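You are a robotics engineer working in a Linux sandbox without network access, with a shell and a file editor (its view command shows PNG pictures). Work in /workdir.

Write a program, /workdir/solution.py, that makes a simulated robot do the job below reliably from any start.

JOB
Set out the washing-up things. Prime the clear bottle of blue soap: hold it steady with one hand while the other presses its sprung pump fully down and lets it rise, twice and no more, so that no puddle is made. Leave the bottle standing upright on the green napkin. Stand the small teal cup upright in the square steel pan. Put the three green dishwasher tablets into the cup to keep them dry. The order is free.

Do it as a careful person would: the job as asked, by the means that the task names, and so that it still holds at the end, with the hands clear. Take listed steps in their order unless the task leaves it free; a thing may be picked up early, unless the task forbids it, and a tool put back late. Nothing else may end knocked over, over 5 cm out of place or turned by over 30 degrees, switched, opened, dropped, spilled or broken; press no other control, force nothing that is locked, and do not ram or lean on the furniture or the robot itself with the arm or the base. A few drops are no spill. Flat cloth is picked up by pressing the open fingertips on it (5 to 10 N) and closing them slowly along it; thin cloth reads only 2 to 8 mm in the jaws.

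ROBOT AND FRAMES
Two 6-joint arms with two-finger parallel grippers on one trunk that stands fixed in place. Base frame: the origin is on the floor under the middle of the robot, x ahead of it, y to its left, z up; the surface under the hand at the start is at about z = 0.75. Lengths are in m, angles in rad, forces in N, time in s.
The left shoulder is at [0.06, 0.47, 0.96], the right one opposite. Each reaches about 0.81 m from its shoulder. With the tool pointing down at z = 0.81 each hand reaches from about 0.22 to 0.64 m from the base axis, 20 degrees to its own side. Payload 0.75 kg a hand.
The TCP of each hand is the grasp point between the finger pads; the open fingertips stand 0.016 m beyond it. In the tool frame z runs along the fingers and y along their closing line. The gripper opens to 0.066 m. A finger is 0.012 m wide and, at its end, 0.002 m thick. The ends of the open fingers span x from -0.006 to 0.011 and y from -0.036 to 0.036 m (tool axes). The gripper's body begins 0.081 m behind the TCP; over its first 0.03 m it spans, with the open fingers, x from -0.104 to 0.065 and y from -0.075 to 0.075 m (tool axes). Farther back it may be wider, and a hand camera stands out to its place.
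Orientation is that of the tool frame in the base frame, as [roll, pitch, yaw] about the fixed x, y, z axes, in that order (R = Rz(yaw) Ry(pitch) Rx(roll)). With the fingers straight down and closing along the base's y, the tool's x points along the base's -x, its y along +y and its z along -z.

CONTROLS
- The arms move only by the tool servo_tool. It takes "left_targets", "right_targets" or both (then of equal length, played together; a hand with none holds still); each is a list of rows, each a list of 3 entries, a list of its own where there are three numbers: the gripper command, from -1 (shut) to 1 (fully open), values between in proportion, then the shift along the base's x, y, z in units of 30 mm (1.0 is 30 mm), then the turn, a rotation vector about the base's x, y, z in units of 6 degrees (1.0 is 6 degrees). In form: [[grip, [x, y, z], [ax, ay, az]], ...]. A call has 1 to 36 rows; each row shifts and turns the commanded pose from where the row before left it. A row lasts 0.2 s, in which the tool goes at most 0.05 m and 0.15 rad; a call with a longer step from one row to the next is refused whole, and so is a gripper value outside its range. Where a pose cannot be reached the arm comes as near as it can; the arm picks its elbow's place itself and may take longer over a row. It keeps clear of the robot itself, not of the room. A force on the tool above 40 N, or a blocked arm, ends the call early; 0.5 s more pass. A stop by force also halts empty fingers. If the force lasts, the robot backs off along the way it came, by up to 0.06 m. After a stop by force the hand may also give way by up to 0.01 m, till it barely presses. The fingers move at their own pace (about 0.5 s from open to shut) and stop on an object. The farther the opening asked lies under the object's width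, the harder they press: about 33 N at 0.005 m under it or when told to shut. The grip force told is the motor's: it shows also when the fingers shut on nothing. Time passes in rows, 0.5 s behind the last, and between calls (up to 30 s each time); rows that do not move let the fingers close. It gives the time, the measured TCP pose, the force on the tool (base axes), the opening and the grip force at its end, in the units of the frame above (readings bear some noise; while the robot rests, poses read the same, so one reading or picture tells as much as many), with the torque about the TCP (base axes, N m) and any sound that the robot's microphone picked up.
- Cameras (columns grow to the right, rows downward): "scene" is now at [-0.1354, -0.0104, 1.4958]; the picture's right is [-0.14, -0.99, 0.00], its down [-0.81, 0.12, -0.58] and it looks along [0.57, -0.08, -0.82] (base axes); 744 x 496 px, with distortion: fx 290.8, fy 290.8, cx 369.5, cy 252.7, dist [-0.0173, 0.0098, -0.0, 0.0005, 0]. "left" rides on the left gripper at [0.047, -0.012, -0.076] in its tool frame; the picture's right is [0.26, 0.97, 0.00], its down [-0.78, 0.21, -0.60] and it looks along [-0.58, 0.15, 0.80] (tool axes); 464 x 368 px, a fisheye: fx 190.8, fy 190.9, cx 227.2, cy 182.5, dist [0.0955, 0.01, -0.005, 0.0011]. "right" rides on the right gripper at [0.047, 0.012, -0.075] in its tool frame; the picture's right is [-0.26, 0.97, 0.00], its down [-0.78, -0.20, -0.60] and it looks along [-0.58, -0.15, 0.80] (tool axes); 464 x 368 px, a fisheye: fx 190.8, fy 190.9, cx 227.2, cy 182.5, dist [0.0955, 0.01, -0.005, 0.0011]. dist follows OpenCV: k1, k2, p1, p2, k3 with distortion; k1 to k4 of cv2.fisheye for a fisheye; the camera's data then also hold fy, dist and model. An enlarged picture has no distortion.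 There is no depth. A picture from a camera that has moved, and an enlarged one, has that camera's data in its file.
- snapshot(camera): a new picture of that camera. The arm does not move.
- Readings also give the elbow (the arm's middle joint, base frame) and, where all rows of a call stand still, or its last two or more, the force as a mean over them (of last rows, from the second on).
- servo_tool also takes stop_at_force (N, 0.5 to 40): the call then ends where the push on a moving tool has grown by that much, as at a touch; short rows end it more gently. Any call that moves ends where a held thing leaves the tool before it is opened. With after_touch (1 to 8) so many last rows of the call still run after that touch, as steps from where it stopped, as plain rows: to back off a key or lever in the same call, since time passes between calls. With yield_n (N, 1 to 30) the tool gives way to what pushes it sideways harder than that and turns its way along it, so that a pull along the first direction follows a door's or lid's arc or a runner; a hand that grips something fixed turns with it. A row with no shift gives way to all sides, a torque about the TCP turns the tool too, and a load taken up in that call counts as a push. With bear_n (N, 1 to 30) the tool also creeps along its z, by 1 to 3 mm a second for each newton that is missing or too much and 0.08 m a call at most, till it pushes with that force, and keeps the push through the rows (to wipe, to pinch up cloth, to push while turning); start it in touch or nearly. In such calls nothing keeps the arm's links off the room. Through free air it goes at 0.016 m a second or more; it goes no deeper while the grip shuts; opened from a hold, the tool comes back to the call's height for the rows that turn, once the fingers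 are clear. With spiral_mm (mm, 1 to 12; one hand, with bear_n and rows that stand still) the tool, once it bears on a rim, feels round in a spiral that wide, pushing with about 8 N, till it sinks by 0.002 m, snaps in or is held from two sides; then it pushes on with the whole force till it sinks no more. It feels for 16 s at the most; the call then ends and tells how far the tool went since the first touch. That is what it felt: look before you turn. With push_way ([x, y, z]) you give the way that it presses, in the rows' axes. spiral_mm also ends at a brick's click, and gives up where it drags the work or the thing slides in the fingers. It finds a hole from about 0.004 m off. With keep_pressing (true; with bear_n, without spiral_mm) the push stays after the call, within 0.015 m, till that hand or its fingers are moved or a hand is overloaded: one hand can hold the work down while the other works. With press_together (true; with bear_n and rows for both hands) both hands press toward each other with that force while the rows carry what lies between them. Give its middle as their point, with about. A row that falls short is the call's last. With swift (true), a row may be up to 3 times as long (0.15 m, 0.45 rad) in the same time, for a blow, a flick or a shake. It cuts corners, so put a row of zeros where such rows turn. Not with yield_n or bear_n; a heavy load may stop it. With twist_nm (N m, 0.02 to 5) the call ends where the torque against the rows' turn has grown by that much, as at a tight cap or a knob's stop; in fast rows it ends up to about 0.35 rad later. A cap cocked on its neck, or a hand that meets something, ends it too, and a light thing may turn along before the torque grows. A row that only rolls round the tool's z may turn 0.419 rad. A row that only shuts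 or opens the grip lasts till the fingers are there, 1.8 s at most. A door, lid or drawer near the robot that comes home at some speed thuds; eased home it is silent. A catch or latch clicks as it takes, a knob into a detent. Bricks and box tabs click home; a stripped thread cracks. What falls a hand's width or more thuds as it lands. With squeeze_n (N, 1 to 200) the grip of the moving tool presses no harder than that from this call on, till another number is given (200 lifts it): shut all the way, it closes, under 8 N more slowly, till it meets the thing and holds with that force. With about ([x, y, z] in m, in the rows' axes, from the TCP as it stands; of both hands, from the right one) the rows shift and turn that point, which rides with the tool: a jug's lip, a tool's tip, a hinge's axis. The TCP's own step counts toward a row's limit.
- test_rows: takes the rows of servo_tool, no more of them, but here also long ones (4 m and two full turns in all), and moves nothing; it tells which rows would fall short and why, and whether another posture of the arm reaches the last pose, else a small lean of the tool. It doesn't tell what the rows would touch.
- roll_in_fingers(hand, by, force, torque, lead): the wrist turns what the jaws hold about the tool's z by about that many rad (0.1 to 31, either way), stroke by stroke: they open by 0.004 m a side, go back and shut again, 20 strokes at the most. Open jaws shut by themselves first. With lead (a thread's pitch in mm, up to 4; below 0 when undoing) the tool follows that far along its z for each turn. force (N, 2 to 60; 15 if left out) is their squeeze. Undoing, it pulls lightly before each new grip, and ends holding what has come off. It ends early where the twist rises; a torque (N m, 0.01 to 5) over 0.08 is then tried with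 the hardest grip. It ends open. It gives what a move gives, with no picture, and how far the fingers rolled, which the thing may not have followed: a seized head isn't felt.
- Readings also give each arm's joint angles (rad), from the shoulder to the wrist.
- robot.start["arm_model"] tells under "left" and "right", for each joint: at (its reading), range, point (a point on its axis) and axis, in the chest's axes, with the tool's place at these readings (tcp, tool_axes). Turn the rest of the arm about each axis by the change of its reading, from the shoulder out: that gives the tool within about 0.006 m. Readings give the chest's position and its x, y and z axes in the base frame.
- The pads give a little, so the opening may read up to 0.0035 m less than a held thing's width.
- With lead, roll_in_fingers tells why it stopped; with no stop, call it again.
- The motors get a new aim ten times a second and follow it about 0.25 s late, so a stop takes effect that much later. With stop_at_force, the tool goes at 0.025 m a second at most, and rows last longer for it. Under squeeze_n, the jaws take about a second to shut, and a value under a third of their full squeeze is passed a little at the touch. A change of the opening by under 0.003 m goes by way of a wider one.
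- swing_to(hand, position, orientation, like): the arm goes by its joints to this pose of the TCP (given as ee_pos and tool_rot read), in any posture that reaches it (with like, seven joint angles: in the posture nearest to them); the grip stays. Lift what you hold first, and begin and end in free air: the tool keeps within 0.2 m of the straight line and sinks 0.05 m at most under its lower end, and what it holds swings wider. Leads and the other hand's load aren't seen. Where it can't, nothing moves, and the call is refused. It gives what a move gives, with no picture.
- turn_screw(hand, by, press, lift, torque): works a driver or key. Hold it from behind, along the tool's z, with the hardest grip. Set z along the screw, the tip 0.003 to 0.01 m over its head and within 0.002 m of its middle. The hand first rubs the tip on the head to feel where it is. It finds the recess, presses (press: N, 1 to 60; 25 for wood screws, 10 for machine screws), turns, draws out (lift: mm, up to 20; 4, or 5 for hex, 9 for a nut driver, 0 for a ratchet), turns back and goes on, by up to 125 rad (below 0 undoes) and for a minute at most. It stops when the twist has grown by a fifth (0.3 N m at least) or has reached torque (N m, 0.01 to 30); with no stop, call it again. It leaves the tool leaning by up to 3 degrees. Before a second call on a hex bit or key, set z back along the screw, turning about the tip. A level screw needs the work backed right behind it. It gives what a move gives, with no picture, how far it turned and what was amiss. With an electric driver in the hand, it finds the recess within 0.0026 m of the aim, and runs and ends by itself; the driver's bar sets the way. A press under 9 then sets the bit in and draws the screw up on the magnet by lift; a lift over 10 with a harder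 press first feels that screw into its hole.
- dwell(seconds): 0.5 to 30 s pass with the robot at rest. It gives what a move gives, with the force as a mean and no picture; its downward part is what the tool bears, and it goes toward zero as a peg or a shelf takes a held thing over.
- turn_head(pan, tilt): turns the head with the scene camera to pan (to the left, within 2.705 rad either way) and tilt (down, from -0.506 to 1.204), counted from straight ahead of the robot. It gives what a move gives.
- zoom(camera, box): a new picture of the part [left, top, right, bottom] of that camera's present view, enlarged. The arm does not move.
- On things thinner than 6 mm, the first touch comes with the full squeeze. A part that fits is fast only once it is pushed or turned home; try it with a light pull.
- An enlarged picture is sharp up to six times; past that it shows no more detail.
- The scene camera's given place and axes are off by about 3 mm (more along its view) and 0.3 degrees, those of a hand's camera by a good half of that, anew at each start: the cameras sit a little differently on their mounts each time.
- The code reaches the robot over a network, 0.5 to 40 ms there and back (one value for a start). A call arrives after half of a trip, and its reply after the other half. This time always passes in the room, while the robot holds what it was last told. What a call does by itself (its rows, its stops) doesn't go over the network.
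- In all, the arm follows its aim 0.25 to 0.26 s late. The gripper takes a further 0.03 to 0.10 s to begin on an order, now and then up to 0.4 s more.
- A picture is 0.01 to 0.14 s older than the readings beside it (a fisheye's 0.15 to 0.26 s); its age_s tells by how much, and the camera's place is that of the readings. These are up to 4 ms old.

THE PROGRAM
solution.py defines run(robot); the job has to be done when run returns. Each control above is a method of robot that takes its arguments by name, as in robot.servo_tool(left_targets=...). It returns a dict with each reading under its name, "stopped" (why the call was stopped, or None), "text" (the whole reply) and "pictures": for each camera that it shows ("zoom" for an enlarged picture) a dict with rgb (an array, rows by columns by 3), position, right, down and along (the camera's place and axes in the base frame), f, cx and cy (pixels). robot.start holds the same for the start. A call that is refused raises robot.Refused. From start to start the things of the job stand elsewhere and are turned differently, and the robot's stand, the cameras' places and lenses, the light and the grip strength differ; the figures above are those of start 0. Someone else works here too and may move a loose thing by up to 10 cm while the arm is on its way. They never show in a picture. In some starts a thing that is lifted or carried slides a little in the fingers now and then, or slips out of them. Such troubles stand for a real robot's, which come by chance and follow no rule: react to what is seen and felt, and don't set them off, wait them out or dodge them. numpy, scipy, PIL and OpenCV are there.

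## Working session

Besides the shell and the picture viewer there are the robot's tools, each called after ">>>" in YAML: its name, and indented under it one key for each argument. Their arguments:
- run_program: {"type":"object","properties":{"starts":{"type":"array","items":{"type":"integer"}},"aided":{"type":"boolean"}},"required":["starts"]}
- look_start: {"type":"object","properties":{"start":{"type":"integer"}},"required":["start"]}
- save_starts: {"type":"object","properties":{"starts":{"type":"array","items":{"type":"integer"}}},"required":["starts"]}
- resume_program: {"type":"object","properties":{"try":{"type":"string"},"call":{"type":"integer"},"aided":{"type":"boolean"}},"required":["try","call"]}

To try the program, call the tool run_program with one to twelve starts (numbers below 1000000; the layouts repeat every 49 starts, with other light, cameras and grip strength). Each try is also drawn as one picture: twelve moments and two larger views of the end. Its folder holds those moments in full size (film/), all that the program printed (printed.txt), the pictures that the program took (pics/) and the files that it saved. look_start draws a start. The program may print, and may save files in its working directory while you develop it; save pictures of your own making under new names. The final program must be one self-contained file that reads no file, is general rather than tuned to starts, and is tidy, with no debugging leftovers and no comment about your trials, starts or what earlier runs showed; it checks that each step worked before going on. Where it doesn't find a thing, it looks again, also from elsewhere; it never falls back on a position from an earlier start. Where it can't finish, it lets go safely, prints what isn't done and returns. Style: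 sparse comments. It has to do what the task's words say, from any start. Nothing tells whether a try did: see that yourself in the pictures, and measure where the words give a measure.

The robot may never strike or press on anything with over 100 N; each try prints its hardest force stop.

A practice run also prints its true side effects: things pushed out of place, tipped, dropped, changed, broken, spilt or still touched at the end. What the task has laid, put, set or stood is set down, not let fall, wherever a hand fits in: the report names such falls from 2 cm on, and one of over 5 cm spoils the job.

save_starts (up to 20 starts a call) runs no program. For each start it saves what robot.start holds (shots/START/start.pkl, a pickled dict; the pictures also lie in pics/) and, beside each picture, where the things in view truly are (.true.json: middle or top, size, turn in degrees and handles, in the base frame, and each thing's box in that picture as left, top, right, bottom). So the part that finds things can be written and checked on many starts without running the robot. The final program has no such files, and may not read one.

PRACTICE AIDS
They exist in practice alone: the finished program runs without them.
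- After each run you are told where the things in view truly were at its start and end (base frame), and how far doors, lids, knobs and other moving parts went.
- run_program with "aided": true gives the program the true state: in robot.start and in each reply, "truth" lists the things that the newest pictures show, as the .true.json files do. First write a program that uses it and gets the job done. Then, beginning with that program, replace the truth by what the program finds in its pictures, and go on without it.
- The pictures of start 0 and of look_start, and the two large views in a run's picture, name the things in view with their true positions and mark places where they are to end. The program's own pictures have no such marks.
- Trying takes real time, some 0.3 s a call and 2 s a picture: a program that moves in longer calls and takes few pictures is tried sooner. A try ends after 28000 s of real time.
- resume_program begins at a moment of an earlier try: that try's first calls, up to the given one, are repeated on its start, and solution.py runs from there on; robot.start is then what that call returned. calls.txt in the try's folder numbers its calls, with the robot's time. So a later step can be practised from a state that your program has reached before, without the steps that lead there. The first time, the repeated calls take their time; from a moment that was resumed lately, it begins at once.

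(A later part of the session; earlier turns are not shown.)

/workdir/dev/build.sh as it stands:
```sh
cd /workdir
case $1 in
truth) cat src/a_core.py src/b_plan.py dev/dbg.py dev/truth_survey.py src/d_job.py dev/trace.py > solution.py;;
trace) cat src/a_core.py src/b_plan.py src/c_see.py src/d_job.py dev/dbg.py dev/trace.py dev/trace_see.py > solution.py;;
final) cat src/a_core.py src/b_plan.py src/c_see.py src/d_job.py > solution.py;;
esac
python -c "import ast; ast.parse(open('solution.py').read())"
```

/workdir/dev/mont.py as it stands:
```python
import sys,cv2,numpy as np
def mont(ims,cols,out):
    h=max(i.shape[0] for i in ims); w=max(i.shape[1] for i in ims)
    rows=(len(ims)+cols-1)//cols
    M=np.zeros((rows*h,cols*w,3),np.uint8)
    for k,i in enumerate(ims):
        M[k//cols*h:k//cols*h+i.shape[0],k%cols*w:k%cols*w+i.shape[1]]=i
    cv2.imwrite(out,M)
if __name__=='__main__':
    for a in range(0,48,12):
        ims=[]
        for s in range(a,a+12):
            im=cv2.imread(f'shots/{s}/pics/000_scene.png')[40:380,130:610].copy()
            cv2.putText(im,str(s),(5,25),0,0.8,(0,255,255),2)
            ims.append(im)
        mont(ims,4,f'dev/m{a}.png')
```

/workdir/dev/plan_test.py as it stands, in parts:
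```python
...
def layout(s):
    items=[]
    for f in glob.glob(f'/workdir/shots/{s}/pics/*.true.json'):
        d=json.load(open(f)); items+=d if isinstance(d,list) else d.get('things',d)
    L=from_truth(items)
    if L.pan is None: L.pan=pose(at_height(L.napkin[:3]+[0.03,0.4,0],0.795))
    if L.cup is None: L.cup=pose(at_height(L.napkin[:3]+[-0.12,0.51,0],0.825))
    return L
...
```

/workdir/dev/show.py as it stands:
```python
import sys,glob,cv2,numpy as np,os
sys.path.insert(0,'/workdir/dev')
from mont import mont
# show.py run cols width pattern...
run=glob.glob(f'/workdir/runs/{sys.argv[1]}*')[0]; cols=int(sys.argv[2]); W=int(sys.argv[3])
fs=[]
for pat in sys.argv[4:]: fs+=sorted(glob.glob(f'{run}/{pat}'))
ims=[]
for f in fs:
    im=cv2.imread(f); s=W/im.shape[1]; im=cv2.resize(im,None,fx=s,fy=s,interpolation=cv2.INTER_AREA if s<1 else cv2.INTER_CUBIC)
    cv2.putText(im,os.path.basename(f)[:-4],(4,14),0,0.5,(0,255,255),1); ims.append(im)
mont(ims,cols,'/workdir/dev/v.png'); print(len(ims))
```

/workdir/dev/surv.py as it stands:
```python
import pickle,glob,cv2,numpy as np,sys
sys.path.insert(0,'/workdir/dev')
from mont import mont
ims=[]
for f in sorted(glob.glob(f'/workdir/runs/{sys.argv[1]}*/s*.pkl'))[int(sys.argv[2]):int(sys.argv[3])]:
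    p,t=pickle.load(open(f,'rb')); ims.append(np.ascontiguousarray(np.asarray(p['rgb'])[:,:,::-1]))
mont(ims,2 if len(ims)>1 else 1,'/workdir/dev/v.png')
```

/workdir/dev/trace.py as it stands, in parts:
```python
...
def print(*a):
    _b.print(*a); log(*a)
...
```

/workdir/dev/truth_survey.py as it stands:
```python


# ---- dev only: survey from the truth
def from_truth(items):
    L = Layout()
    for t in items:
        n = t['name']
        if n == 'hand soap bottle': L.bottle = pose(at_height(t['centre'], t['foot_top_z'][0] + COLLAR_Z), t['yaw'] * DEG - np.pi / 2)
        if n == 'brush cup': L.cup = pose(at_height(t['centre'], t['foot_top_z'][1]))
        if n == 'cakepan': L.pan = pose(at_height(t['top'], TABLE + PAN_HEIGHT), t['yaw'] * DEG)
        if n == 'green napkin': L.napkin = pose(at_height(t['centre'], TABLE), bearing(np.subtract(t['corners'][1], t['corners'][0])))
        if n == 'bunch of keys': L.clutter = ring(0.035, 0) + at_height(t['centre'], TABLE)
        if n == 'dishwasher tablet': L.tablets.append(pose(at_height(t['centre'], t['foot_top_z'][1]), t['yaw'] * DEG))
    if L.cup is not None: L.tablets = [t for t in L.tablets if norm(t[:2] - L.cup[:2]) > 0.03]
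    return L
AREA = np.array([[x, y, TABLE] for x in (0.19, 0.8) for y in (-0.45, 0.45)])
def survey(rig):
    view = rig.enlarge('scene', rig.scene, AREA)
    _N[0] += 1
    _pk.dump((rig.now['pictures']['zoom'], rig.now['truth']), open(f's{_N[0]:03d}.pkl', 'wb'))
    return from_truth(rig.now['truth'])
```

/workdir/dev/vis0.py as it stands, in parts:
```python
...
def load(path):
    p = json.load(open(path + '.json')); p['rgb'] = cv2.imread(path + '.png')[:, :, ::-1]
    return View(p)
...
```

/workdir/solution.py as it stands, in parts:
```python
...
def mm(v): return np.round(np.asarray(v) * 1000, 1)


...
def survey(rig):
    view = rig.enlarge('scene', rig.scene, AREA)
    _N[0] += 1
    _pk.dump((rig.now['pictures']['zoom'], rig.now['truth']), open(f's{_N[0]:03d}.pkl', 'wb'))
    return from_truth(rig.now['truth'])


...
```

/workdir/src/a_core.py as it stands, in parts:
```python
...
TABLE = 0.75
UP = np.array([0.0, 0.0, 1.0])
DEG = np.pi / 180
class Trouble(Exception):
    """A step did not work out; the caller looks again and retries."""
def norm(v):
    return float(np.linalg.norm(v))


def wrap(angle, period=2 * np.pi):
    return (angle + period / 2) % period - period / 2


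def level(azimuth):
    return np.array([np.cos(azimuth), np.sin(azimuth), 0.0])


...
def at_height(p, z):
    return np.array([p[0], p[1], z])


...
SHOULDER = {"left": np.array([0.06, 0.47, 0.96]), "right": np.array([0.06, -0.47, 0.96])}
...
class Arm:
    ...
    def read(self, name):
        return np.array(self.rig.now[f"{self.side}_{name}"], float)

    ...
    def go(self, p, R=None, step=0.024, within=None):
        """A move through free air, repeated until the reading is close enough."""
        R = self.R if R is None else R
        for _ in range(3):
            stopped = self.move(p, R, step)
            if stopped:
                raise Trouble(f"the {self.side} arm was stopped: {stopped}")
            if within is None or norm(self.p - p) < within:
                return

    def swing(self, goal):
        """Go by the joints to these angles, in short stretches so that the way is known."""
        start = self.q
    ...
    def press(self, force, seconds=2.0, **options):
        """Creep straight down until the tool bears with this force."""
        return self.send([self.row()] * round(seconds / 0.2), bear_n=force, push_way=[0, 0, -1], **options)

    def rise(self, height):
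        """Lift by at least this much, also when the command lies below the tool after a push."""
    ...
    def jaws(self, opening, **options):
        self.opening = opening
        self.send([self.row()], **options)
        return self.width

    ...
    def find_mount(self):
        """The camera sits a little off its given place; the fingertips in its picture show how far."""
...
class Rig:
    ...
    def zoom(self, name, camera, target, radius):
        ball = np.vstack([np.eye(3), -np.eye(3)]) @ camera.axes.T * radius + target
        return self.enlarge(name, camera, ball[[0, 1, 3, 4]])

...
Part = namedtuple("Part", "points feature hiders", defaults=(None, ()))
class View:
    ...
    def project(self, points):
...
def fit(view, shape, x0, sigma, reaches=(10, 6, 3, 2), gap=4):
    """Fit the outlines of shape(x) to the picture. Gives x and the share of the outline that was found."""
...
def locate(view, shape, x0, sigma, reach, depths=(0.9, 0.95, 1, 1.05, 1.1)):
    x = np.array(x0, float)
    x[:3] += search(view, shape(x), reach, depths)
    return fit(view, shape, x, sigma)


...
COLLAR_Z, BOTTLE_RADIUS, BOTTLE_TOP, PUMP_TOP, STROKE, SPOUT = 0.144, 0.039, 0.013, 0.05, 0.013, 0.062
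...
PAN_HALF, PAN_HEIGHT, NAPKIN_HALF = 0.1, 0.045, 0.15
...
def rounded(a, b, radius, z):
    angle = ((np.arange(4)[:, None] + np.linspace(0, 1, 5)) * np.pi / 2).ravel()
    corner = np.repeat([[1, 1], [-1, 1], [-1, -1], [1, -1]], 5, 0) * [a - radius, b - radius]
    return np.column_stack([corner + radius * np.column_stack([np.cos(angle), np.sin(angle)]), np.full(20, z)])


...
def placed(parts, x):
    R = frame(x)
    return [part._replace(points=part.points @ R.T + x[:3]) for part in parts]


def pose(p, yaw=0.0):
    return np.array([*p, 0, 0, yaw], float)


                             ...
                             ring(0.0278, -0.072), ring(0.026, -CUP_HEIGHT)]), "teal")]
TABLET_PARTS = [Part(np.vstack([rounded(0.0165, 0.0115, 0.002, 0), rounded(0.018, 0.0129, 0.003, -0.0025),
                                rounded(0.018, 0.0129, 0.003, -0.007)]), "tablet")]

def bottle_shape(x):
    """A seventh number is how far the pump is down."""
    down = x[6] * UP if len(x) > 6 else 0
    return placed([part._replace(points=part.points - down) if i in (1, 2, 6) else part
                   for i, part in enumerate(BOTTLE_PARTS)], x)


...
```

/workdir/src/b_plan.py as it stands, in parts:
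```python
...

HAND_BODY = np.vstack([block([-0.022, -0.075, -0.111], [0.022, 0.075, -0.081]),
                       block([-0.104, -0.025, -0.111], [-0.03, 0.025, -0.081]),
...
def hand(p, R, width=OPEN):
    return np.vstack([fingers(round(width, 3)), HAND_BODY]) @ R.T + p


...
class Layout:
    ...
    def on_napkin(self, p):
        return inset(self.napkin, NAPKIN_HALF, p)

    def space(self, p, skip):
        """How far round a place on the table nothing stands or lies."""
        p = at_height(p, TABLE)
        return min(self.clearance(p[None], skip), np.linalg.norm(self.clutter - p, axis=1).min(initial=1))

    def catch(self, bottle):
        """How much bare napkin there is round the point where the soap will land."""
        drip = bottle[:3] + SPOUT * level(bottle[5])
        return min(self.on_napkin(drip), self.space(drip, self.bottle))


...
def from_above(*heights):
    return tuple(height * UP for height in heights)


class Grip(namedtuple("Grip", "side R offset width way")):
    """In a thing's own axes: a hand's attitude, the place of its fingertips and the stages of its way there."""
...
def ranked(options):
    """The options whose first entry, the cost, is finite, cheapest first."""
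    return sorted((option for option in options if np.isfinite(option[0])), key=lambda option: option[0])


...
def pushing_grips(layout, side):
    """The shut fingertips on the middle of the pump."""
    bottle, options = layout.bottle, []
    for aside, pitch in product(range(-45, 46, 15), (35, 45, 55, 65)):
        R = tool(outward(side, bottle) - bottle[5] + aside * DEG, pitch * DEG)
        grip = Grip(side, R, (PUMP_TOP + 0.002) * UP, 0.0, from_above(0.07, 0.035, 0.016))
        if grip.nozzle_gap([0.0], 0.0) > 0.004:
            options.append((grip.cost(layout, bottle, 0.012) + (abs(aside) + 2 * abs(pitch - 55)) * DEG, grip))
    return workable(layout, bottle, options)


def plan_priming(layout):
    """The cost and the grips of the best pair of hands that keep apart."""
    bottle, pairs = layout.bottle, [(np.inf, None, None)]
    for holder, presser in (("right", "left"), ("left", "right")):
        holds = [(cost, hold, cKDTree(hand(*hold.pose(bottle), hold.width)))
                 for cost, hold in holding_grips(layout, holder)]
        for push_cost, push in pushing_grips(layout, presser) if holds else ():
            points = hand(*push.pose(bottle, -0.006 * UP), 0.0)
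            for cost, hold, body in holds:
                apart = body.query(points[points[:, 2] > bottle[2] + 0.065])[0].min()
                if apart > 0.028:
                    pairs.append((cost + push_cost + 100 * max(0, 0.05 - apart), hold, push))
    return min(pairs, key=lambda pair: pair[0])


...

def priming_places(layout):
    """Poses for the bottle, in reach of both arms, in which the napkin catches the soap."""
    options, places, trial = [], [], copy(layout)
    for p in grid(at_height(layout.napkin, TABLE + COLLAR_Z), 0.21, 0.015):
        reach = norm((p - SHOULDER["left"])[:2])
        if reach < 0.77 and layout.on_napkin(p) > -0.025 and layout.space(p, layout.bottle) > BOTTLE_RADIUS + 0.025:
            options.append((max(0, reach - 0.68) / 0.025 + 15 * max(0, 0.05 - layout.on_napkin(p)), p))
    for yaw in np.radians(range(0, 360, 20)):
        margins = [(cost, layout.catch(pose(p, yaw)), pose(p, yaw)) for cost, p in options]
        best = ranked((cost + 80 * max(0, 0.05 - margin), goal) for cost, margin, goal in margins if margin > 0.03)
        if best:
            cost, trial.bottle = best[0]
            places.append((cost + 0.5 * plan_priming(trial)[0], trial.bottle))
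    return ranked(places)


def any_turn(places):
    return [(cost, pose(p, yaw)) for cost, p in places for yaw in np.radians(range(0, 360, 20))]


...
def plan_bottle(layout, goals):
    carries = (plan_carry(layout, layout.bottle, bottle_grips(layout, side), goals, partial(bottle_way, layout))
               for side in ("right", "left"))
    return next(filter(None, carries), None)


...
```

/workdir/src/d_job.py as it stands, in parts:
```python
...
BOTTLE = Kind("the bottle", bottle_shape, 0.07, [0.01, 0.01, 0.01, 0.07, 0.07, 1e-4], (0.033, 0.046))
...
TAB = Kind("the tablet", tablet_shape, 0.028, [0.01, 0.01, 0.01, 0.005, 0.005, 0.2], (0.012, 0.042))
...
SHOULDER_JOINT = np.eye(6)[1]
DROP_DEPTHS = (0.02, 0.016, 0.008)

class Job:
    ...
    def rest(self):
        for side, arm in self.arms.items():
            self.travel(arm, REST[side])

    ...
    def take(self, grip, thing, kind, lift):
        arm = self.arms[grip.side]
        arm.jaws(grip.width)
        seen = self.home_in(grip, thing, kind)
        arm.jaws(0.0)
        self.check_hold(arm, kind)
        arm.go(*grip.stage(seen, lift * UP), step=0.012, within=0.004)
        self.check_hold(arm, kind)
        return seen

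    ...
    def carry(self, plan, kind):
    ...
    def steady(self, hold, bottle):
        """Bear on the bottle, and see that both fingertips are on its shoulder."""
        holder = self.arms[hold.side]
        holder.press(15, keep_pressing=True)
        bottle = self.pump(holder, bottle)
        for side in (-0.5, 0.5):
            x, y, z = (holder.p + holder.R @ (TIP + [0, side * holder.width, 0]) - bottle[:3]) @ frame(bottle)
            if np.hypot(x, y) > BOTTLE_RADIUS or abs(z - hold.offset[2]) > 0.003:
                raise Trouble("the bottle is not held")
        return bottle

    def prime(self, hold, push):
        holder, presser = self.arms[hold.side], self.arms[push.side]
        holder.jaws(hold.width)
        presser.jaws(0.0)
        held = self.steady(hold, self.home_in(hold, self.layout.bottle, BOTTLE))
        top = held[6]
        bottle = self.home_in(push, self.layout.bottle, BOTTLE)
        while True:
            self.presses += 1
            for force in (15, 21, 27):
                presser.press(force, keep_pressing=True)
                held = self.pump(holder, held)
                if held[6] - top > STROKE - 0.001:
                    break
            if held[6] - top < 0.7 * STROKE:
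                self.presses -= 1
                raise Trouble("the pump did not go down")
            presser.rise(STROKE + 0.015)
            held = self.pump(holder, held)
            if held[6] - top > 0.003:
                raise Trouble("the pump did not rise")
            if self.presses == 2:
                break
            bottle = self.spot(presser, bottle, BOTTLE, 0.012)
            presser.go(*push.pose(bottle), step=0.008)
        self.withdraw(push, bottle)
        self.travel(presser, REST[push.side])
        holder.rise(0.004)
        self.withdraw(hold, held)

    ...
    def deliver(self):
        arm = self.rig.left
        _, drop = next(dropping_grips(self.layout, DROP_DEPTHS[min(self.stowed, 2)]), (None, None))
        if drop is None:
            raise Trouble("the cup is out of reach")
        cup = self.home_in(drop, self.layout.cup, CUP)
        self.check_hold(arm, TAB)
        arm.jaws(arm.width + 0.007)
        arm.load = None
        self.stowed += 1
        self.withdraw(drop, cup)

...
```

```bash
cd /workdir; cut -c1-150 runs/021_start101/trace.txt | head -110
```

```text
CARRY t=3 call 5 bot 375 -15 750 t0; pump 0.0; cup 400 250 750 t0; tab 289 130 750 t0; tab 294 32 750 t0; tab 502 -29 750 t0
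 r jaws[0.06] p [ 282.4 -399.3 1095.3] w 60.0 g 0.0 F [9.7 5.1 7.3] dt 4.3 | 
 r go off [-0.9  0.1 -4.3] | 
  d002 see bot jump [3.6 0.9 2.7] lean/yaw [-0.8 -3.   0. ] q 0.96
 r go off [ 1.1 -2.6  1.4] | 
  d003 see bot jump [-0.6 -0.4 -4.3] lean/yaw [-1.2 -3.  -0. ] q 0.96
 r go off [-2.2 -0.3  3.1] | 
  d004 see bot jump [-2.2  1.3  2.4] lean/yaw [-1.1 -2.7 -0. ] q 0.87
 r go off [-1.4 -0.2 -1.2] | 
  d005 see bot jump [-0.9 -0.1 -2.6] lean/yaw [-1.2 -2.7 -0. ] q 0.91
 r go off [ 1.4 -0.6  1.2] | 
  FINAL bot err [-0.8 -2.2 -0.8] q 0.88 pitch 80 stretch 0.550
 r jaws[0.0] p [374.5  -8.5 924.9] w 37.6 g 32.5 F [3.9 5.8 9. ] dt 1.6 | pump 0.4
 r go off [-0.4  0.5 -2. ] | bot 373 -14 765 t0; pump 0.0
 r go off [-1.3  3.4 -0.2] | bot 372 -76 765 t0
 r go off [-0.4 -0.   3.5] | bot 369 -149 766 t3
 r press[4.0, 2.6] p [ 372.3 -140.5  927.1] w 37.6 g 31.8 F [ 8.2 11.3  6.3] dt 3.1 | bot 371 -144 750 t1; pump 0.3
 r jaws[0.06] p [ 372.4 -140.5  927.6] w 59.6 g 0.0 F [2.7 3.3 0.4] dt 0.9 | bot 370 -146 750 t0; pump 0.0
 r rise[0.004] p [ 370.8 -143.   935.4] w 59.6 g 0.1 F [-2.5 -3.5 -8.9] dt 2.3 | 
 r go off [ 0.7  0.3 -1. ] | 
 r go off [1.1 1.1 1.1] | 
PRIME t=35 call 32 bot 370 -146 750 t0; pump 0.0; cup 400 250 750 t0; tab 289 130 750 t0; tab 294 32 750 t0; tab 502 -29 750 t0
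 l jaws[0.06] p [ 280.4  399.6 1095.7] w 60.0 g 0.1 F [ 3.6 -0.4  2.2] dt 1.3 | 
 r jaws[0.0] p [ 283.1 -399.3 1095.3] w 0.0 g 25.3 F [10.5  2.2  7.7] dt 1.1 | 
 l go off [ 1.  -0.4  0.2] | 
  d007 see bot jump [14.9  4.9 15.5] lean/yaw [-2.4  2.4 -0. ] q 0.87
 l go off [-1.  -0.4 -0.6] | 
  d008 see bot jump [1.  0.8 3.1] lean/yaw [-2.7  2.8 -0. ] q 0.90
 l go off [-0.5  1.8 -2.1] | 
  d009 see bot jump [-2.8 -1.7 -4.1] lean/yaw [-2.4  2.4  0. ] q 0.85
 l go off [-0.3 -0.8  0.1] | 
  d010 see bot jump [-0.7  1.  -2.6] lean/yaw [-2.2  2.5 -0. ] q 0.84
 l go off [1.4 0.1 0.5] | 
  FINAL bot err [-1.3  0.3 -0.7] q 0.90 pitch 25 stretch 0.531
 l press[15] p [ 387.8 -122.1  926.9] w 60.0 g 0.0 F [-6.5  9.7 15.5] dt 2.7 | bot 371 -150 750 t0
  pump depth -0.4 tips [-4.5  0.7 19.1] Fh [-6.5  9.7 15.5] 
 r go off [-0.8  1.4 -0.6] | 
  d011 see bot jump [ 2.  -8.  -4.8] lean/yaw [-2.1 -2.4 -0. ] q 0.89
 r go off [ 0.8 -3.   1. ] | 
  d012 see bot jump [-2.1 -0.   0.4] lean/yaw [-2.5 -2.5 -0. ] q 0.82
 r go off [-1.1  0.7 -0. ] | 
  d013 see bot jump [-1.3  2.3 -0.7] lean/yaw [-2.3 -2.2  0. ] q 0.80
 r go off [0.4 0.7 3.5] | bot 373 -150 750 t0; pump 1.0
  FINAL bot err [-0.4 -0.2  0.6] q 0.84 pitch 56 stretch 0.380
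 r press[15] p [ 368.1 -152.   946.7] w 0.0 g 25.1 F [ 1.8 -2.8 20.5] dt 2.7 | bot 376 -150 750 t0; pump 13.0
  pump depth 12.2 tips [-1.8 -3.1 18.8] Fh [-3.8  4.7 17.2] 
 r rise[0.028] p [ 361.8 -156.   980.4] w 0.0 g 25.0 F [ -0.2  -0.3 -10.4] dt 3.7 | bot 378 -149 750 t1; pump 0.0
  pump depth -1.3 tips [-1.4 -4.2 18.6] Fh [-0.6  0.9 17.9] 
  d014 see bot jump [ 7.6 -0.5  3.5] lean/yaw [-2.4 -2.5 -0. ] q 0.80
 r go off [-1.1  0.6 -0.3] | bot 379 -149 750 t0; pump 0.9
 r press[15] p [ 375.1 -154.4  946.6] w 0.0 g 25.0 F [ 1.  -2.3 20.3] dt 2.5 | bot 383 -151 750 t0; pump 13.0
  pump depth 12.2 tips [ -3.1 -10.1  16.5] Fh [-2.5  5.9 18.5] 
 r rise[0.028] p [ 371.  -158.3  972.7] w 0.0 g 25.4 F [-0.6 -0.6 -8.8] dt 2.4 | bot 382 -151 750 t0; pump 0.0
  pump depth -1.3 tips [-3.1 -9.6 16.9] Fh [-2.5  1.5 18. ] 
 r go off [-0.  -1.1 -0.5] | 
 r go off [-0.5 -0.7 -0.6] | 
 l rise[0.004] p [ 388.4 -120.7  926.4] w 60.0 g 0.5 F [-1.5 -0.2  3.9] dt 4.5 | bot 383 -151 750 t0
 l go off [ -1.7   5.3 -28.4] | 
 l go off [ 0.5 -0.8 -5.9] | 
FETCH t=83 call 82 bot 383 -151 750 t0; pump 0.0; cup 400 250 750 t0; tab 289 130 750 t0; tab 294 32 750 t0; tab 502 -29 750 t0
 l jaws[0.044] p [ 282.9  398.7 1095.5] w 44.0 g 0.0 F [ 9.  -3.3  5.9] dt 1.2 | 
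 l go off [-0.3 -1.4  0.9] | 
  d016 see tab jump [-6. -6.  4.] lean/yaw [-0.   0.   3.2] q 0.78
 l go off [-2.9  2.9 -2.1] | 
  d017 see tab jump [ 1.9  4.8 -7.2] lean/yaw [0.  0.  0.8] q 0.68
 l go off [-1.2  1.4 -1. ] | 
  d018 see tab jump [0.6 0.4 3.9] lean/yaw [-0.   0.   0.1] q 0.97
 l go off [ 1.3 -1.4  0.8] | 
  d019 see tab jump [ 0.6 -1.8  1.6] lean/yaw [-0.  -0.  -0.2] q 0.96
 l go off [-0.2 -1.5  1.2] | 
  FINAL tab err [-3.3 -2.6  2.1] q 0.72 pitch 90 stretch 0.411
 l jaws[0.0] p [290.2 126.9 777.8] w 24.8 g 31.8 F [-6.8 12.1  3.3] dt 1.5 | tab 292 125 750 t0
 l go off [ 1.3 -0.8 -0.8] | tab 293 128 808 t0
DELIVER t=94 call 97 bot 383 -151 750 t0; pump 0.0; cup 400 250 750 t0; tab 293 128 808 t0; tab 294 32 750 t0; tab 502 -29 750 t0
 l go off [-1.1  0.5 -2.7] | tab 404 249 875 t5
  d020 see cup jump [-5.6 -4.1  3.9] lean/yaw [-0.4  0.2 -0. ] q 0.96
 l go off [-0.6  0.8  0.1] | tab 399 245 856 t4
  d021 see cup jump [-0.5  0.9 -1.2] lean/yaw [-1.7  1.   0. ] q 0.90
 l go off [-0.5  0.  -0. ] | tab 398 246 837 t3
  d022 see cup jump [ 1.7  2.3 -0.2] lean/yaw [-2.6  1.5 -0. ] q 1.00
 l go off [-1.  -0.4  0.7] | tab 399 247 819 t3
  d023 see cup jump [1.6 1.3 0.2] lean/yaw [-2.7  1.6 -0. ] q 0.95
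 l go off [-0.8  0.8 -1.1] | tab 400 248 794 t3
  FINAL cup err [-1.1 -1.4 -1.2] q 0.93 pitch 87 stretch 0.410
 l jaws[0.032] p [399.6 248.8 822. ] w 30.4 g 0.0 F [ 0.9 -2.4  7.9] dt 1.3 | cup 399 249 750 t0; tab 399 249 754 t0
 l go off [ 4.8 -0.9  1.4] | cup 407 251 812 t0; tab 407 251 816 t0
 l go off [1.5 0.2 0.3] | cup 404 253 836 t0; tab 404 253 840 t0
FETCH t=108 call 115 bot 383 -151 750 t0; pump 0.0; cup 285 403 1021 t4; tab 285 405 1027 t4; tab 294 32 750 t0; tab 502 -29 750 t0
 l jaws[0.044] p [ 282.3  398.8 1094.1] w 30.8 g 0.1 F [ 5.6 -3.  -0.9] dt 5.6 | cup 283 405 1021 t4; tab 283 407 1027 t4
 l go off [-0.4  0.  -0.8] | cup 300 33 782 t4; tab 300 33 788 t4
  d025 see tab jump [-7.4 -4.3  5.3] lean/yaw [0.  0.  2.9] q 0.33
TROUBLE the tablet is not where it was
LET_GO t=119 call 121 bot 383 -151 750 t0; pump 0.0; cup 300 33 782 t4; tab 300 33 788 t4; tab 294 32 750 t0; tab 502 -29 750 t0
 l jaws[0.046] p [297.8  31.7 858.2] w 31.2 g 0.1 F [-3.2  8.1  1.2] dt 5.6 | cup 301 31 782 t4; tab 300 31 787 t4
 l rise[0.004] p [297.4  32.2 861. ] w 31.2 g 0.0 F [-6.7 12.5 -5.4] dt 1.1 | cup 301 32 785 t5; tab 300 32 790 t5
 l go off [ 1.5 -2.1 -2.3] | cup 302 30 852 t5; tab 301 30 857 t5
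FETCH t=130 call 128 bot 383 -151 750 t0; pump 0.0; cup 282 406 1026 t4; tab 280 409 1033 t4; tab 294 32 750 t0; tab 502 -29 750 t0
 l jaws[0.044] p [ 279.5  399.6 1098.9] w 31.6 g 0.1 F [-2.2  0.7  0.5] dt 5.6 | cup 282 406 1025 t4; tab 280 409 1031 t4
 l go off [ 0.4 -0.1 -0.3] | cup 301 33 782 t5; tab 300 34 787 t5
  d027 see tab jump [-6.8 -4.4  6.3] lean/yaw [0.  0.  2.9] q 0.34
TROUBLE the tablet is not where it was
LET_GO t=140 call 134 bot 383 -151 750 t0; pump 0.0; cup 301 33 782 t5; tab 300 34 787 t5; tab 294 32 750 t0; tab 502 -29 750 t0
 l jaws[0.047] p [298.4  31.5 859.2] w 31.8 g 0.1 F [-6.1 11.5  0.9] dt 5.6 | cup 302 31 782 t5; tab 301 32 788 t5
 l rise[0.004] p [297.9  33.  861.8] w 31.8 g 0.0 F [-5.8 12.3 -5.5] dt 1.2 | cup 301 33 785 t5; tab 300 34 790 t5
 l go off [ 0.6 -2.8 -2.6] | cup 302 31 852 t5; tab 300 32 857 t5
FETCH t=152 call 141 bot 383 -151 750 t0; pump 0.0; cup 282 407 1025 t5; tab 281 410 1032 t5; tab 294 32 750 t0; tab 502 -29 750 t0
 l jaws[0.044] p [ 279.7  399.6 1098.4] w 32.0 g 0.0 F [-1.8  0.  -0.3] dt 5.6 | cup 282 407 1024 t5; tab 281 410 1030 t5
 l go off [-0.1 -1.5 -1.4] | cup 301 33 781 t5; tab 300 34 786 t5
  d029 see tab jump [-6.9 -5.6  4.2] lean/yaw [0.  0.  2.9] q 0.36
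TROUBLE the tablet is not where it was
```

View /workdir/runs/021_start101/film.png

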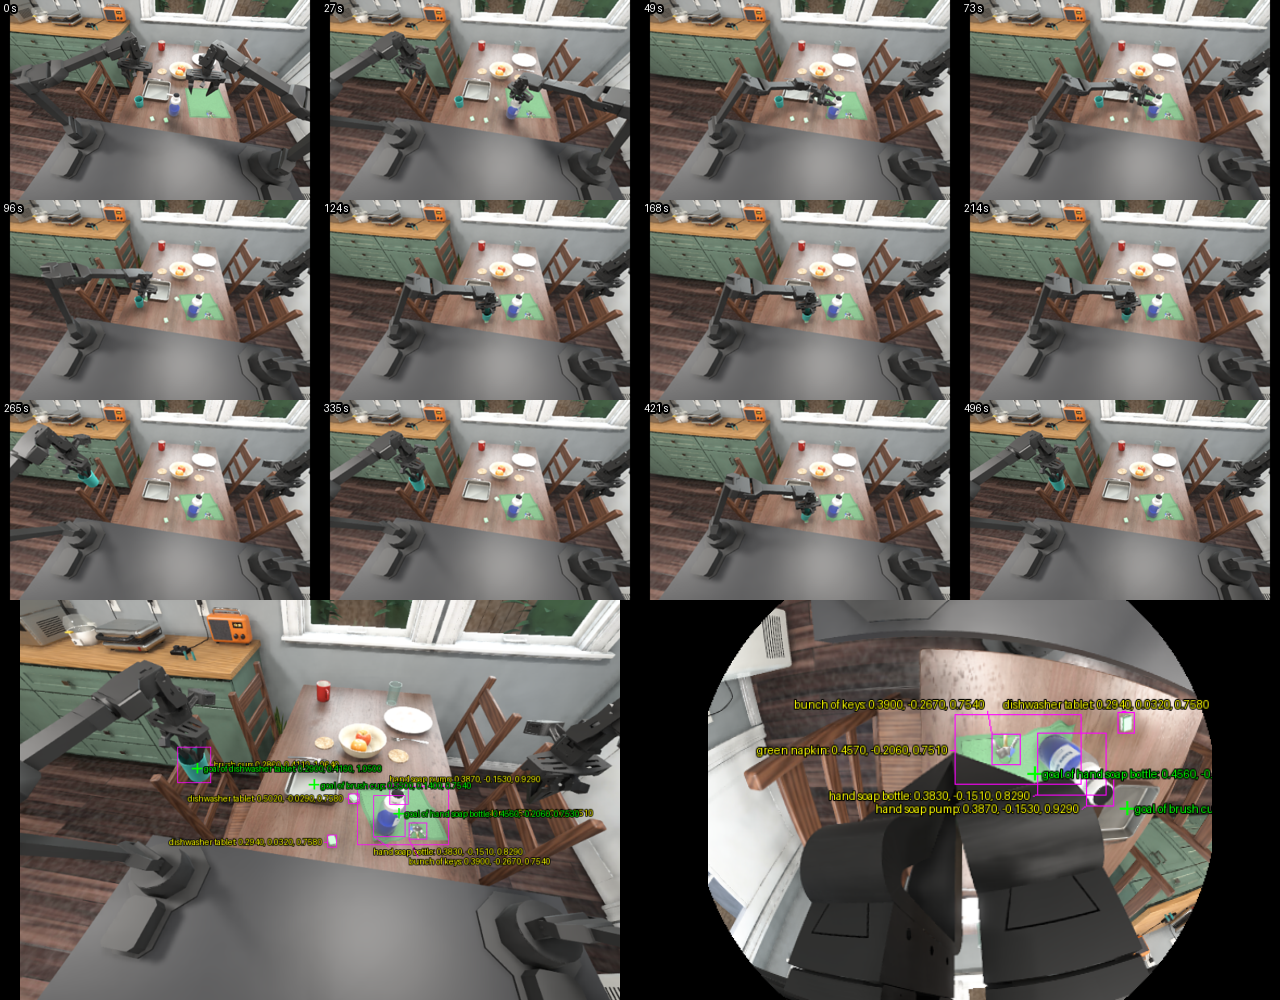

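```bash
cd /workdir; cat > dev/nap.py <<'EOF'
import pickle,glob,sys,numpy as np
for r in sys.argv[1:]:
  for d in sorted(glob.glob(f'/workdir/runs/{r}*')):
    print(d); last=None
    for f in sorted(glob.glob(d+'/s*.pkl'))[:7]:
        p,t=pickle.load(open(f,'rb'))
        n=[k for k in t if k['name']=='green napkin'][0]; b=[k for k in t if k['name']=='hand soap bottle'][0]
        print(f[-8:],n['centre'],n['lies_open'],n['top_z'],[c[:2] for c in n['own_corners']],b['centre'],b['yaw'])
EOF
python dev/nap.py 021; python dev/surv.py 021_start101 1 5
```

```text
/workdir/runs/021_start101
s001.pkl [0.52, -0.26, 0.75] 1.0 0.753 [[0.647, -0.091], [0.35, -0.133], [0.392, -0.43], [0.689, -0.388]] [0.375, -0.015, 0.828] 168.0
s006.pkl [0.519, -0.26, 0.75] 1.0 0.753 [[0.647, -0.091], [0.35, -0.133], [0.392, -0.43], [0.689, -0.388]] [0.37, -0.146, 0.829] 48.0
s015.pkl [0.457, -0.206, 0.751] 0.82 0.766 [[0.558, -0.042], [0.314, -0.111], [0.368, -0.378], [0.621, -0.306]] [0.383, -0.151, 0.829] 56.0
s024.pkl [0.457, -0.206, 0.751] 0.82 0.766 [[0.558, -0.042], [0.314, -0.111], [0.368, -0.378], [0.621, -0.306]] [0.383, -0.151, 0.829] 56.0
s026.pkl [0.457, -0.206, 0.751] 0.82 0.766 [[0.558, -0.042], [0.314, -0.111], [0.368, -0.378], [0.621, -0.306]] [0.383, -0.151, 0.829] 56.0
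s028.pkl [0.457, -0.206, 0.751] 0.82 0.766 [[0.558, -0.042], [0.314, -0.111], [0.368, -0.378], [0.621, -0.306]] [0.383, -0.151, 0.829] 56.0
s030.pkl [0.457, -0.206, 0.751] 0.82 0.766 [[0.558, -0.042], [0.314, -0.111], [0.368, -0.378], [0.621, -0.306]] [0.383, -0.151, 0.829] 56.0
/workdir/runs/021_start102
s001.pkl [0.52, -0.26, 0.75] 1.0 0.753 [[0.647, -0.091], [0.35, -0.133], [0.392, -0.429], [0.689, -0.388]] [0.47, -0.032, 0.828] -51.0
s007.pkl [0.52, -0.26, 0.75] 1.0 0.753 [[0.647, -0.091], [0.35, -0.133], [0.392, -0.429], [0.689, -0.388]] [0.385, -0.129, 0.829] 29.0
s015.pkl [0.517, -0.258, 0.751] 1.0 0.771 [[0.635, -0.084], [0.349, -0.166], [0.393, -0.428], [0.689, -0.379]] [0.381, -0.13, 0.829] 37.0
s020.pkl [0.514, -0.254, 0.751] 0.97 0.768 [[0.634, -0.084], [0.349, -0.163], [0.401, -0.422], [0.675, -0.381]] [0.518, -0.264, 0.829] 29.0
s030.pkl [0.514, -0.254, 0.751] 0.97 0.768 [[0.634, -0.084], [0.349, -0.163], [0.401, -0.422], [0.675, -0.381]] [0.518, -0.264, 0.829] 29.0
s032.pkl [0.514, -0.254, 0.751] 0.97 0.768 [[0.634, -0.084], [0.349, -0.163], [0.401, -0.422], [0.675, -0.381]] [0.518, -0.264, 0.829] 29.0
s034.pkl [0.514, -0.254, 0.751] 0.97 0.768 [[0.634, -0.084], [0.349, -0.163], [0.401, -0.422], [0.675, -0.381]] [0.518, -0.264, 0.829] 29.0
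/workdir/runs/021_start103
s001.pkl [0.52, -0.21, 0.75] 1.0 0.753 [[0.647, -0.041], [0.35, -0.083], [0.392, -0.38], [0.689, -0.338]] [0.399, 0.015, 0.828] -96.0
s006.pkl [0.52, -0.21, 0.75] 1.0 0.753 [[0.648, -0.041], [0.352, -0.083], [0.391, -0.379], [0.688, -0.339]] [0.441, -0.092, 0.829] -31.0
s014.pkl [0.516, -0.164, 0.75] 0.88 0.759 [[0.601, 0.013], [0.36, -0.083], [0.407, -0.33], [0.69, -0.264]] [0.449, -0.092, 0.829] -15.0
s019.pkl [0.513, -0.164, 0.75] 0.85 0.765 [[0.597, 0.012], [0.36, -0.081], [0.406, -0.33], [0.686, -0.262]] [0.515, -0.164, 0.829] -9.0
s029.pkl [0.513, -0.164, 0.75] 0.85 0.765 [[0.597, 0.012], [0.36, -0.081], [0.406, -0.33], [0.686, -0.262]] [0.515, -0.164, 0.829] -9.0
s031.pkl [0.513, -0.164, 0.75] 0.85 0.765 [[0.597, 0.012], [0.36, -0.081], [0.406, -0.33], [0.686, -0.262]] [0.515, -0.164, 0.829] -9.0
s033.pkl [0.513, -0.164, 0.75] 0.85 0.765 [[0.597, 0.012], [0.36, -0.081], [0.406, -0.33], [0.686, -0.262]] [0.515, -0.164, 0.829] -9.0
```

View /workdir/dev/v.png

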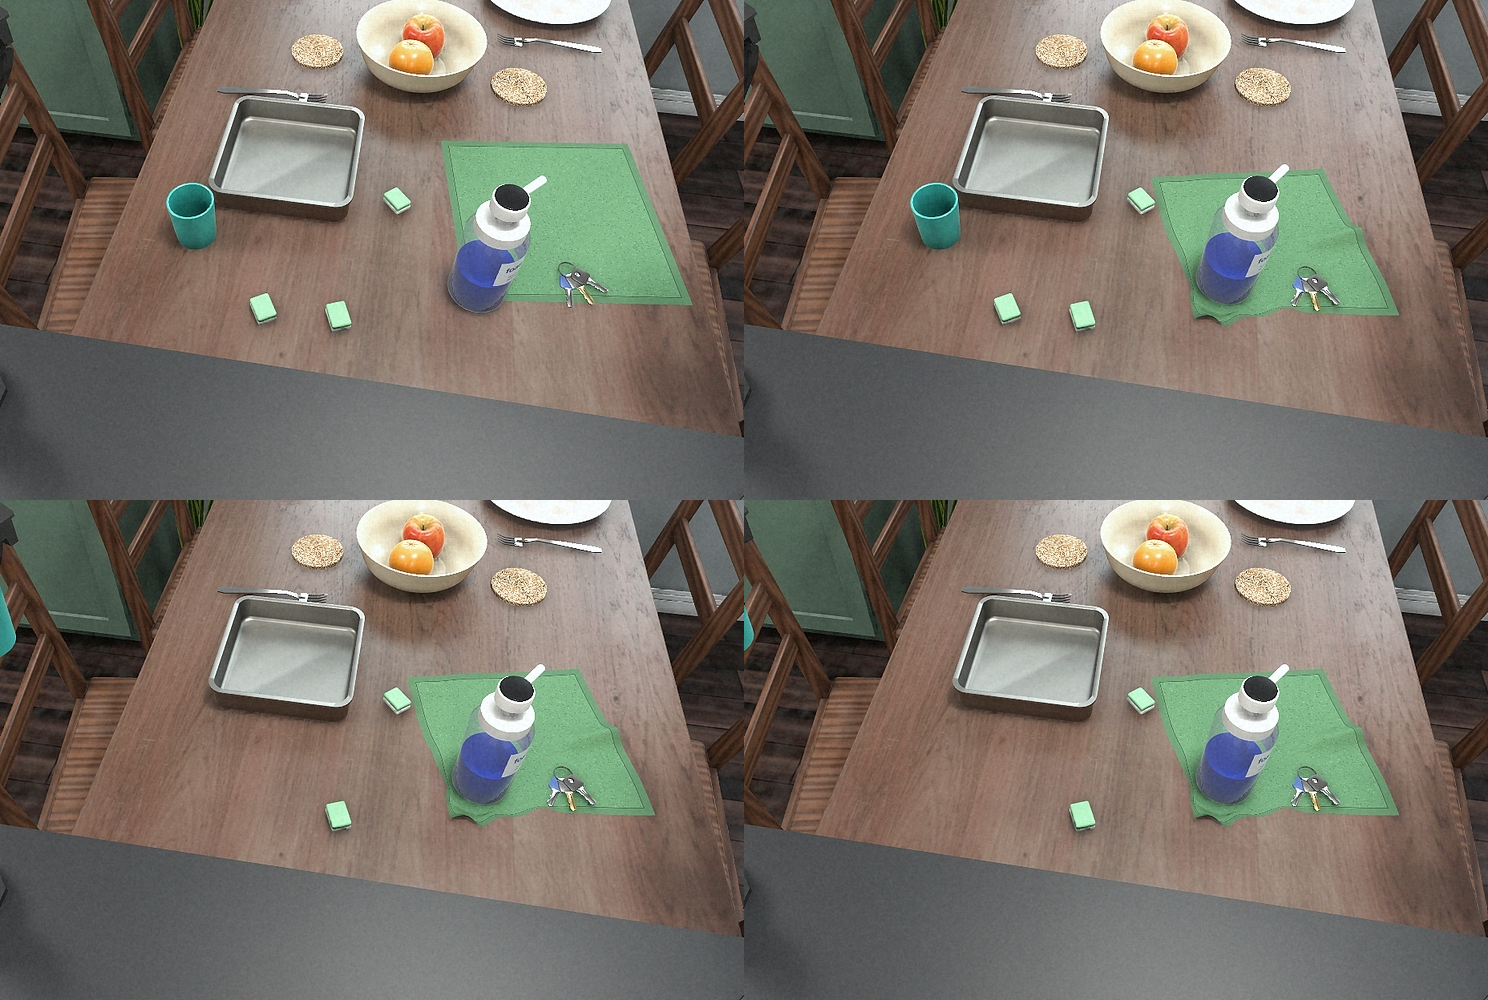

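```bash
cd /workdir; python dev/show.py 021_start101 4 350 'd01[6-9]*' 'd02[0-3]*'
```

```text
8
```

View /workdir/dev/v.png

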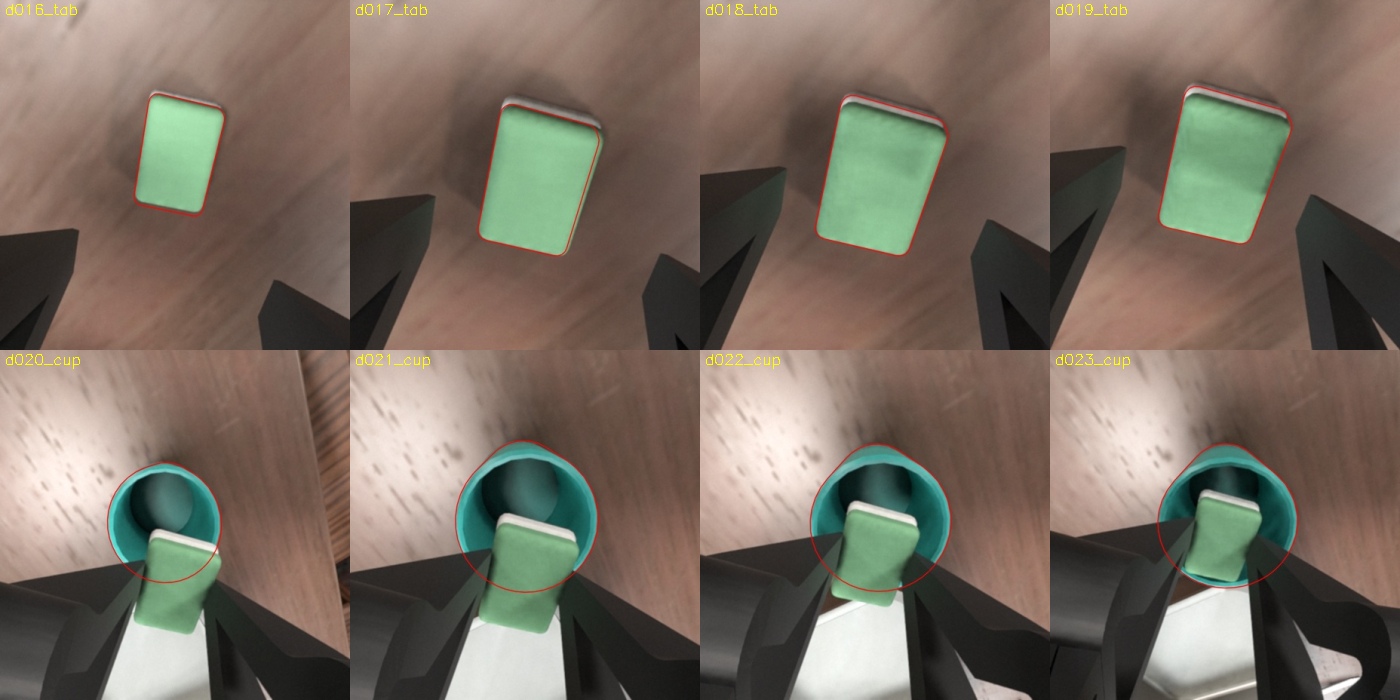

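```bash
cd /workdir; cat > dev/tabfit.py <<'EOF'
import glob,json,pickle,sys
exec(open('/workdir/src/a_core.py').read())
np.set_printoptions(precision=2, suppress=True, linewidth=200)
def load(path):
    p=json.load(open(path+'.json')); p['rgb']=cv2.imread(path+'.png')[:,:,::-1]; return View(p)
cases=[]
for run in ['018_start0','021_start101','021_start102','021_start103']:
    T=[t for t in pickle.load(open(sorted(glob.glob(f'runs/{run}/s*.pkl'))[0],'rb'))[1] if t['name']=='dishwasher tablet']
    n=0
    for f in sorted(glob.glob(f'runs/{run}/pics/*zoom.png')):
        v=load(f[:-4])
        if v.position[2]>1.0: continue
        for t in T:
            x=pose(at_height(t['centre'],0.766),t['yaw']*DEG)
            if norm(v.project(x[:3])[0]-v.size/2)<70 and (x[:3]-v.position)@v.axes[:,2]>0:
                y,q=locate(v,tablet_shape,x,[.01,.01,.01,.005,.005,.2],0.025)
                if q>0.55 and n<12: cases.append((v,y,f)); n+=1
print(len(cases))
def mk(a,b,r,z0,z1,inset,feat):
    P=[Part(np.vstack([rounded(a-inset,b-inset,max(r-inset,0.001),0),rounded(a,b,r,z0),rounded(a,b,r,z1)]),feat)]
    return lambda x: placed(P,x)
for feat in ('tablet','green'):
  for a,b,r,z0,z1,ins in [(.018,.0129,.003,-.0025,-.007,.0015),(.018,.0129,.003,-.002,-.004,.0015),(.018,.013,.004,-.002,-.003,.0015),(.018,.013,.004,-.001,-.002,.001),(.018,.013,.004,-.002,-.005,.002),(.0178,.0128,.004,-.002,-.004,.002),(.0175,.013,.004,-.002,-.004,.002),(.018,.0126,.004,-.002,-.004,.002)]:
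    sh=mk(a,b,r,z0,z1,ins,feat); Q=[];D=[]
    for v,y,f in cases:
        x,q=fit(v,sh,y,[.01,.01,.01,.005,.005,.2]); Q.append(q); D.append(x[:3]-y[:3])
    print(feat,a,b,r,z0,z1,ins,'q mean %.3f min %.2f'%(np.mean(Q),np.min(Q)),np.median(D,0)*1e3)
EOF
python dev/tabfit.py
```

```text
25
tablet 0.018 0.0129 0.003 -0.0025 -0.007 0.0015 q mean 0.872 min 0.70 [0. 0. 0.]
tablet 0.018 0.0129 0.003 -0.002 -0.004 0.0015 q mean 0.873 min 0.70 [-0.17  0.44 -0.5 ]
tablet 0.018 0.013 0.004 -0.002 -0.003 0.0015 q mean 0.869 min 0.70 [-0.1   0.29 -1.02]
tablet 0.018 0.013 0.004 -0.001 -0.002 0.001 q mean 0.881 min 0.66 [-0.12  0.01 -1.1 ]
tablet 0.018 0.013 0.004 -0.002 -0.005 0.002 q mean 0.851 min 0.71 [-0.08  0.12 -1.33]
tablet 0.0178 0.0128 0.004 -0.002 -0.004 0.002 q mean 0.857 min 0.70 [-0.36  0.71  1.03]
tablet 0.0175 0.013 0.004 -0.002 -0.004 0.002 q mean 0.778 min 0.69 [-0.11  0.26 -0.64]
tablet 0.018 0.0126 0.004 -0.002 -0.004 0.002 q mean 0.813 min 0.70 [-0.53  0.84  2.58]
green 0.018 0.0129 0.003 -0.0025 -0.007 0.0015 q mean 0.898 min 0.66 [ 0.07 -0.04 -0.22]
green 0.018 0.0129 0.003 -0.002 -0.004 0.0015 q mean 0.974 min 0.79 [-0.03  0.04 -0.29]
green 0.018 0.013 0.004 -0.002 -0.003 0.0015 q mean 0.889 min 0.70 [-0.   -0.13 -0.42]
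green 0.018 0.013 0.004 -0.001 -0.002 0.001 q mean 0.886 min 0.63 [-0.   -0.13 -1.41]
green 0.018 0.013 0.004 -0.002 -0.005 0.002 q mean 0.925 min 0.79 [-0.    0.01 -0.68]
green 0.0178 0.0128 0.004 -0.002 -0.004 0.002 q mean 0.922 min 0.79 [-0.27 -0.04  1.2 ]
green 0.0175 0.013 0.004 -0.002 -0.004 0.002 q mean 0.776 min 0.69 [-0.11  0.15 -0.43]
green 0.018 0.0126 0.004 -0.002 -0.004 0.002 q mean 0.817 min 0.72 [-0.35 -0.16  1.99]
```

```bash
cd /workdir; python - <<'EOF'
s=open('src/a_core.py').read()
a=s.index('TABLET_PARTS ='); b=s.index('def bottle_shape')
s=s[:a]+'''TABLET_PARTS = [Part(np.vstack([rounded(0.0165, 0.0114, 0.0015, 0), rounded(0.018, 0.0129, 0.003, -0.002),
                                rounded(0.018, 0.0129, 0.003, -0.004)]), "green")]


'''+s[b:]
open('src/a_core.py','w').write(s)
s=open('src/b_plan.py').read()
a=s.index('def priming_places'); b=s.index('def any_turn')
s=s[:a]+'''def priming_places(layout):
    """Poses for the bottle beside the napkin, in reach of both arms, with the nozzle over the cloth."""
    places, trial = [], copy(layout)
    for quarter, along in product(range(4), np.arange(-0.125, 0.126, 0.025)):
        yaw = layout.napkin[5] + quarter * np.pi / 2
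        p = layout.napkin[:3] - (NAPKIN_HALF + BOTTLE_RADIUS + NAPKIN_GAP) * level(yaw) + along * level(yaw + np.pi / 2)
        trial.bottle = pose(at_height(p, TABLE + COLLAR_Z), yaw)
        if norm((p - SHOULDER["left"])[:2]) < 0.78 and layout.space(p, layout.bottle) > BOTTLE_RADIUS + 0.015 \\
                and layout.space(p + SPOUT * level(yaw), layout.bottle) > 0.025:
            places.append((0.5 * plan_priming(trial)[0] + 20 * max(0, abs(along) - 0.1), trial.bottle))
    return ranked(places)


'''+s[b:]
s=s.replace("grip = Grip(side, R, (PUMP_TOP + 0.002) * UP, 0.0, from_above(0.07, 0.035, 0.016))","grip = Grip(side, R, (PUMP_TOP + 0.006) * UP, 0.0, from_above(0.065, 0.032, 0.013))")
s=s.replace("points = hand(*push.pose(bottle, -0.006 * UP), 0.0)","points = hand(*push.pose(bottle, -0.01 * UP), 0.0)")
s=s.replace('''HAND_BODY = np''','''NAPKIN_GAP = 0.006
HAND_BODY = np''',1)
open('src/b_plan.py','w').write(s)
s=open('src/d_job.py').read()
s=s.replace("holder.press(15, keep_pressing=True)","holder.press(10, keep_pressing=True)")
s=s.replace("for force in (15, 21, 27):","for force in (12, 18, 24):")
s=s.replace("holder.rise(0.004)","holder.rise(0.01)")
s=s.replace("""        arm.jaws(grip.width)
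        arm.rise(0.004)""","""        arm.jaws(grip.width)
        arm.rise(0.008)""")
s=s.replace("DROP_DEPTHS = (0.02, 0.016, 0.008)","DROP_DEPTHS = (0.017, 0.014, 0.008)")
s=s.replace("""        arm.jaws(arm.width + 0.007)
        arm.load = None
""","""        for _ in range(3):
            arm.jaws(arm.width + 0.0055)
            if arm.jaws(0.006) < TAB.widths[0]:
                break
            arm.rise(0.006)
        else:
            raise Trouble("the tablet stays in the fingers")
        arm.load = None
""")
open('src/d_job.py','w').write(s)
EOF
cat > dev/e15.py <<'EOF'
def run(robot):
    global NAPKIN_GAP
    job = Job(robot); job.rest()
    for arm in job.arms.values(): arm.find_mount()
    L = job.layout = survey(job.rig)
    import os
    k = int(round(sum(t[0] * 1000 for t in L.tablets))); key = (round(L.bottle[0], 3), round(L.bottle[1], 3))
    NAPKIN_GAP = GAPS.get(key, 0.006)
    plan = plan_bottle(L, priming_places(L))
    job.carry(plan, BOTTLE); job.rest()
    L = job.layout = survey(job.rig)
    print('wanted gap', mm(NAPKIN_GAP), 'place err', mm(L.bottle[:2] - plan.places[-1][:2]), '%.0f' % (wrap(L.bottle[5] - plan.places[-1][5]) / DEG), 'gap', mm(-L.on_napkin(L.bottle) - BOTTLE_RADIUS), 'catch', mm(L.catch(L.bottle)))
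    n = L.napkin
    job.prime(*plan_priming(L)[1:]); job.rest()
    L = survey(job.rig); print('napkin moved', mm(L.napkin[:2] - n[:2]), 'catch', mm(L.catch(L.bottle)))
EOF
sh dev/build.sh truth; (echo "GAPS={(0.375,-0.015):-0.012,(0.47,-0.032):0.012,(0.399,0.015):0.024,(0.389,-0.027):0.018}"; cat dev/e15.py) >> solution.py
```

```text
(no output)
```

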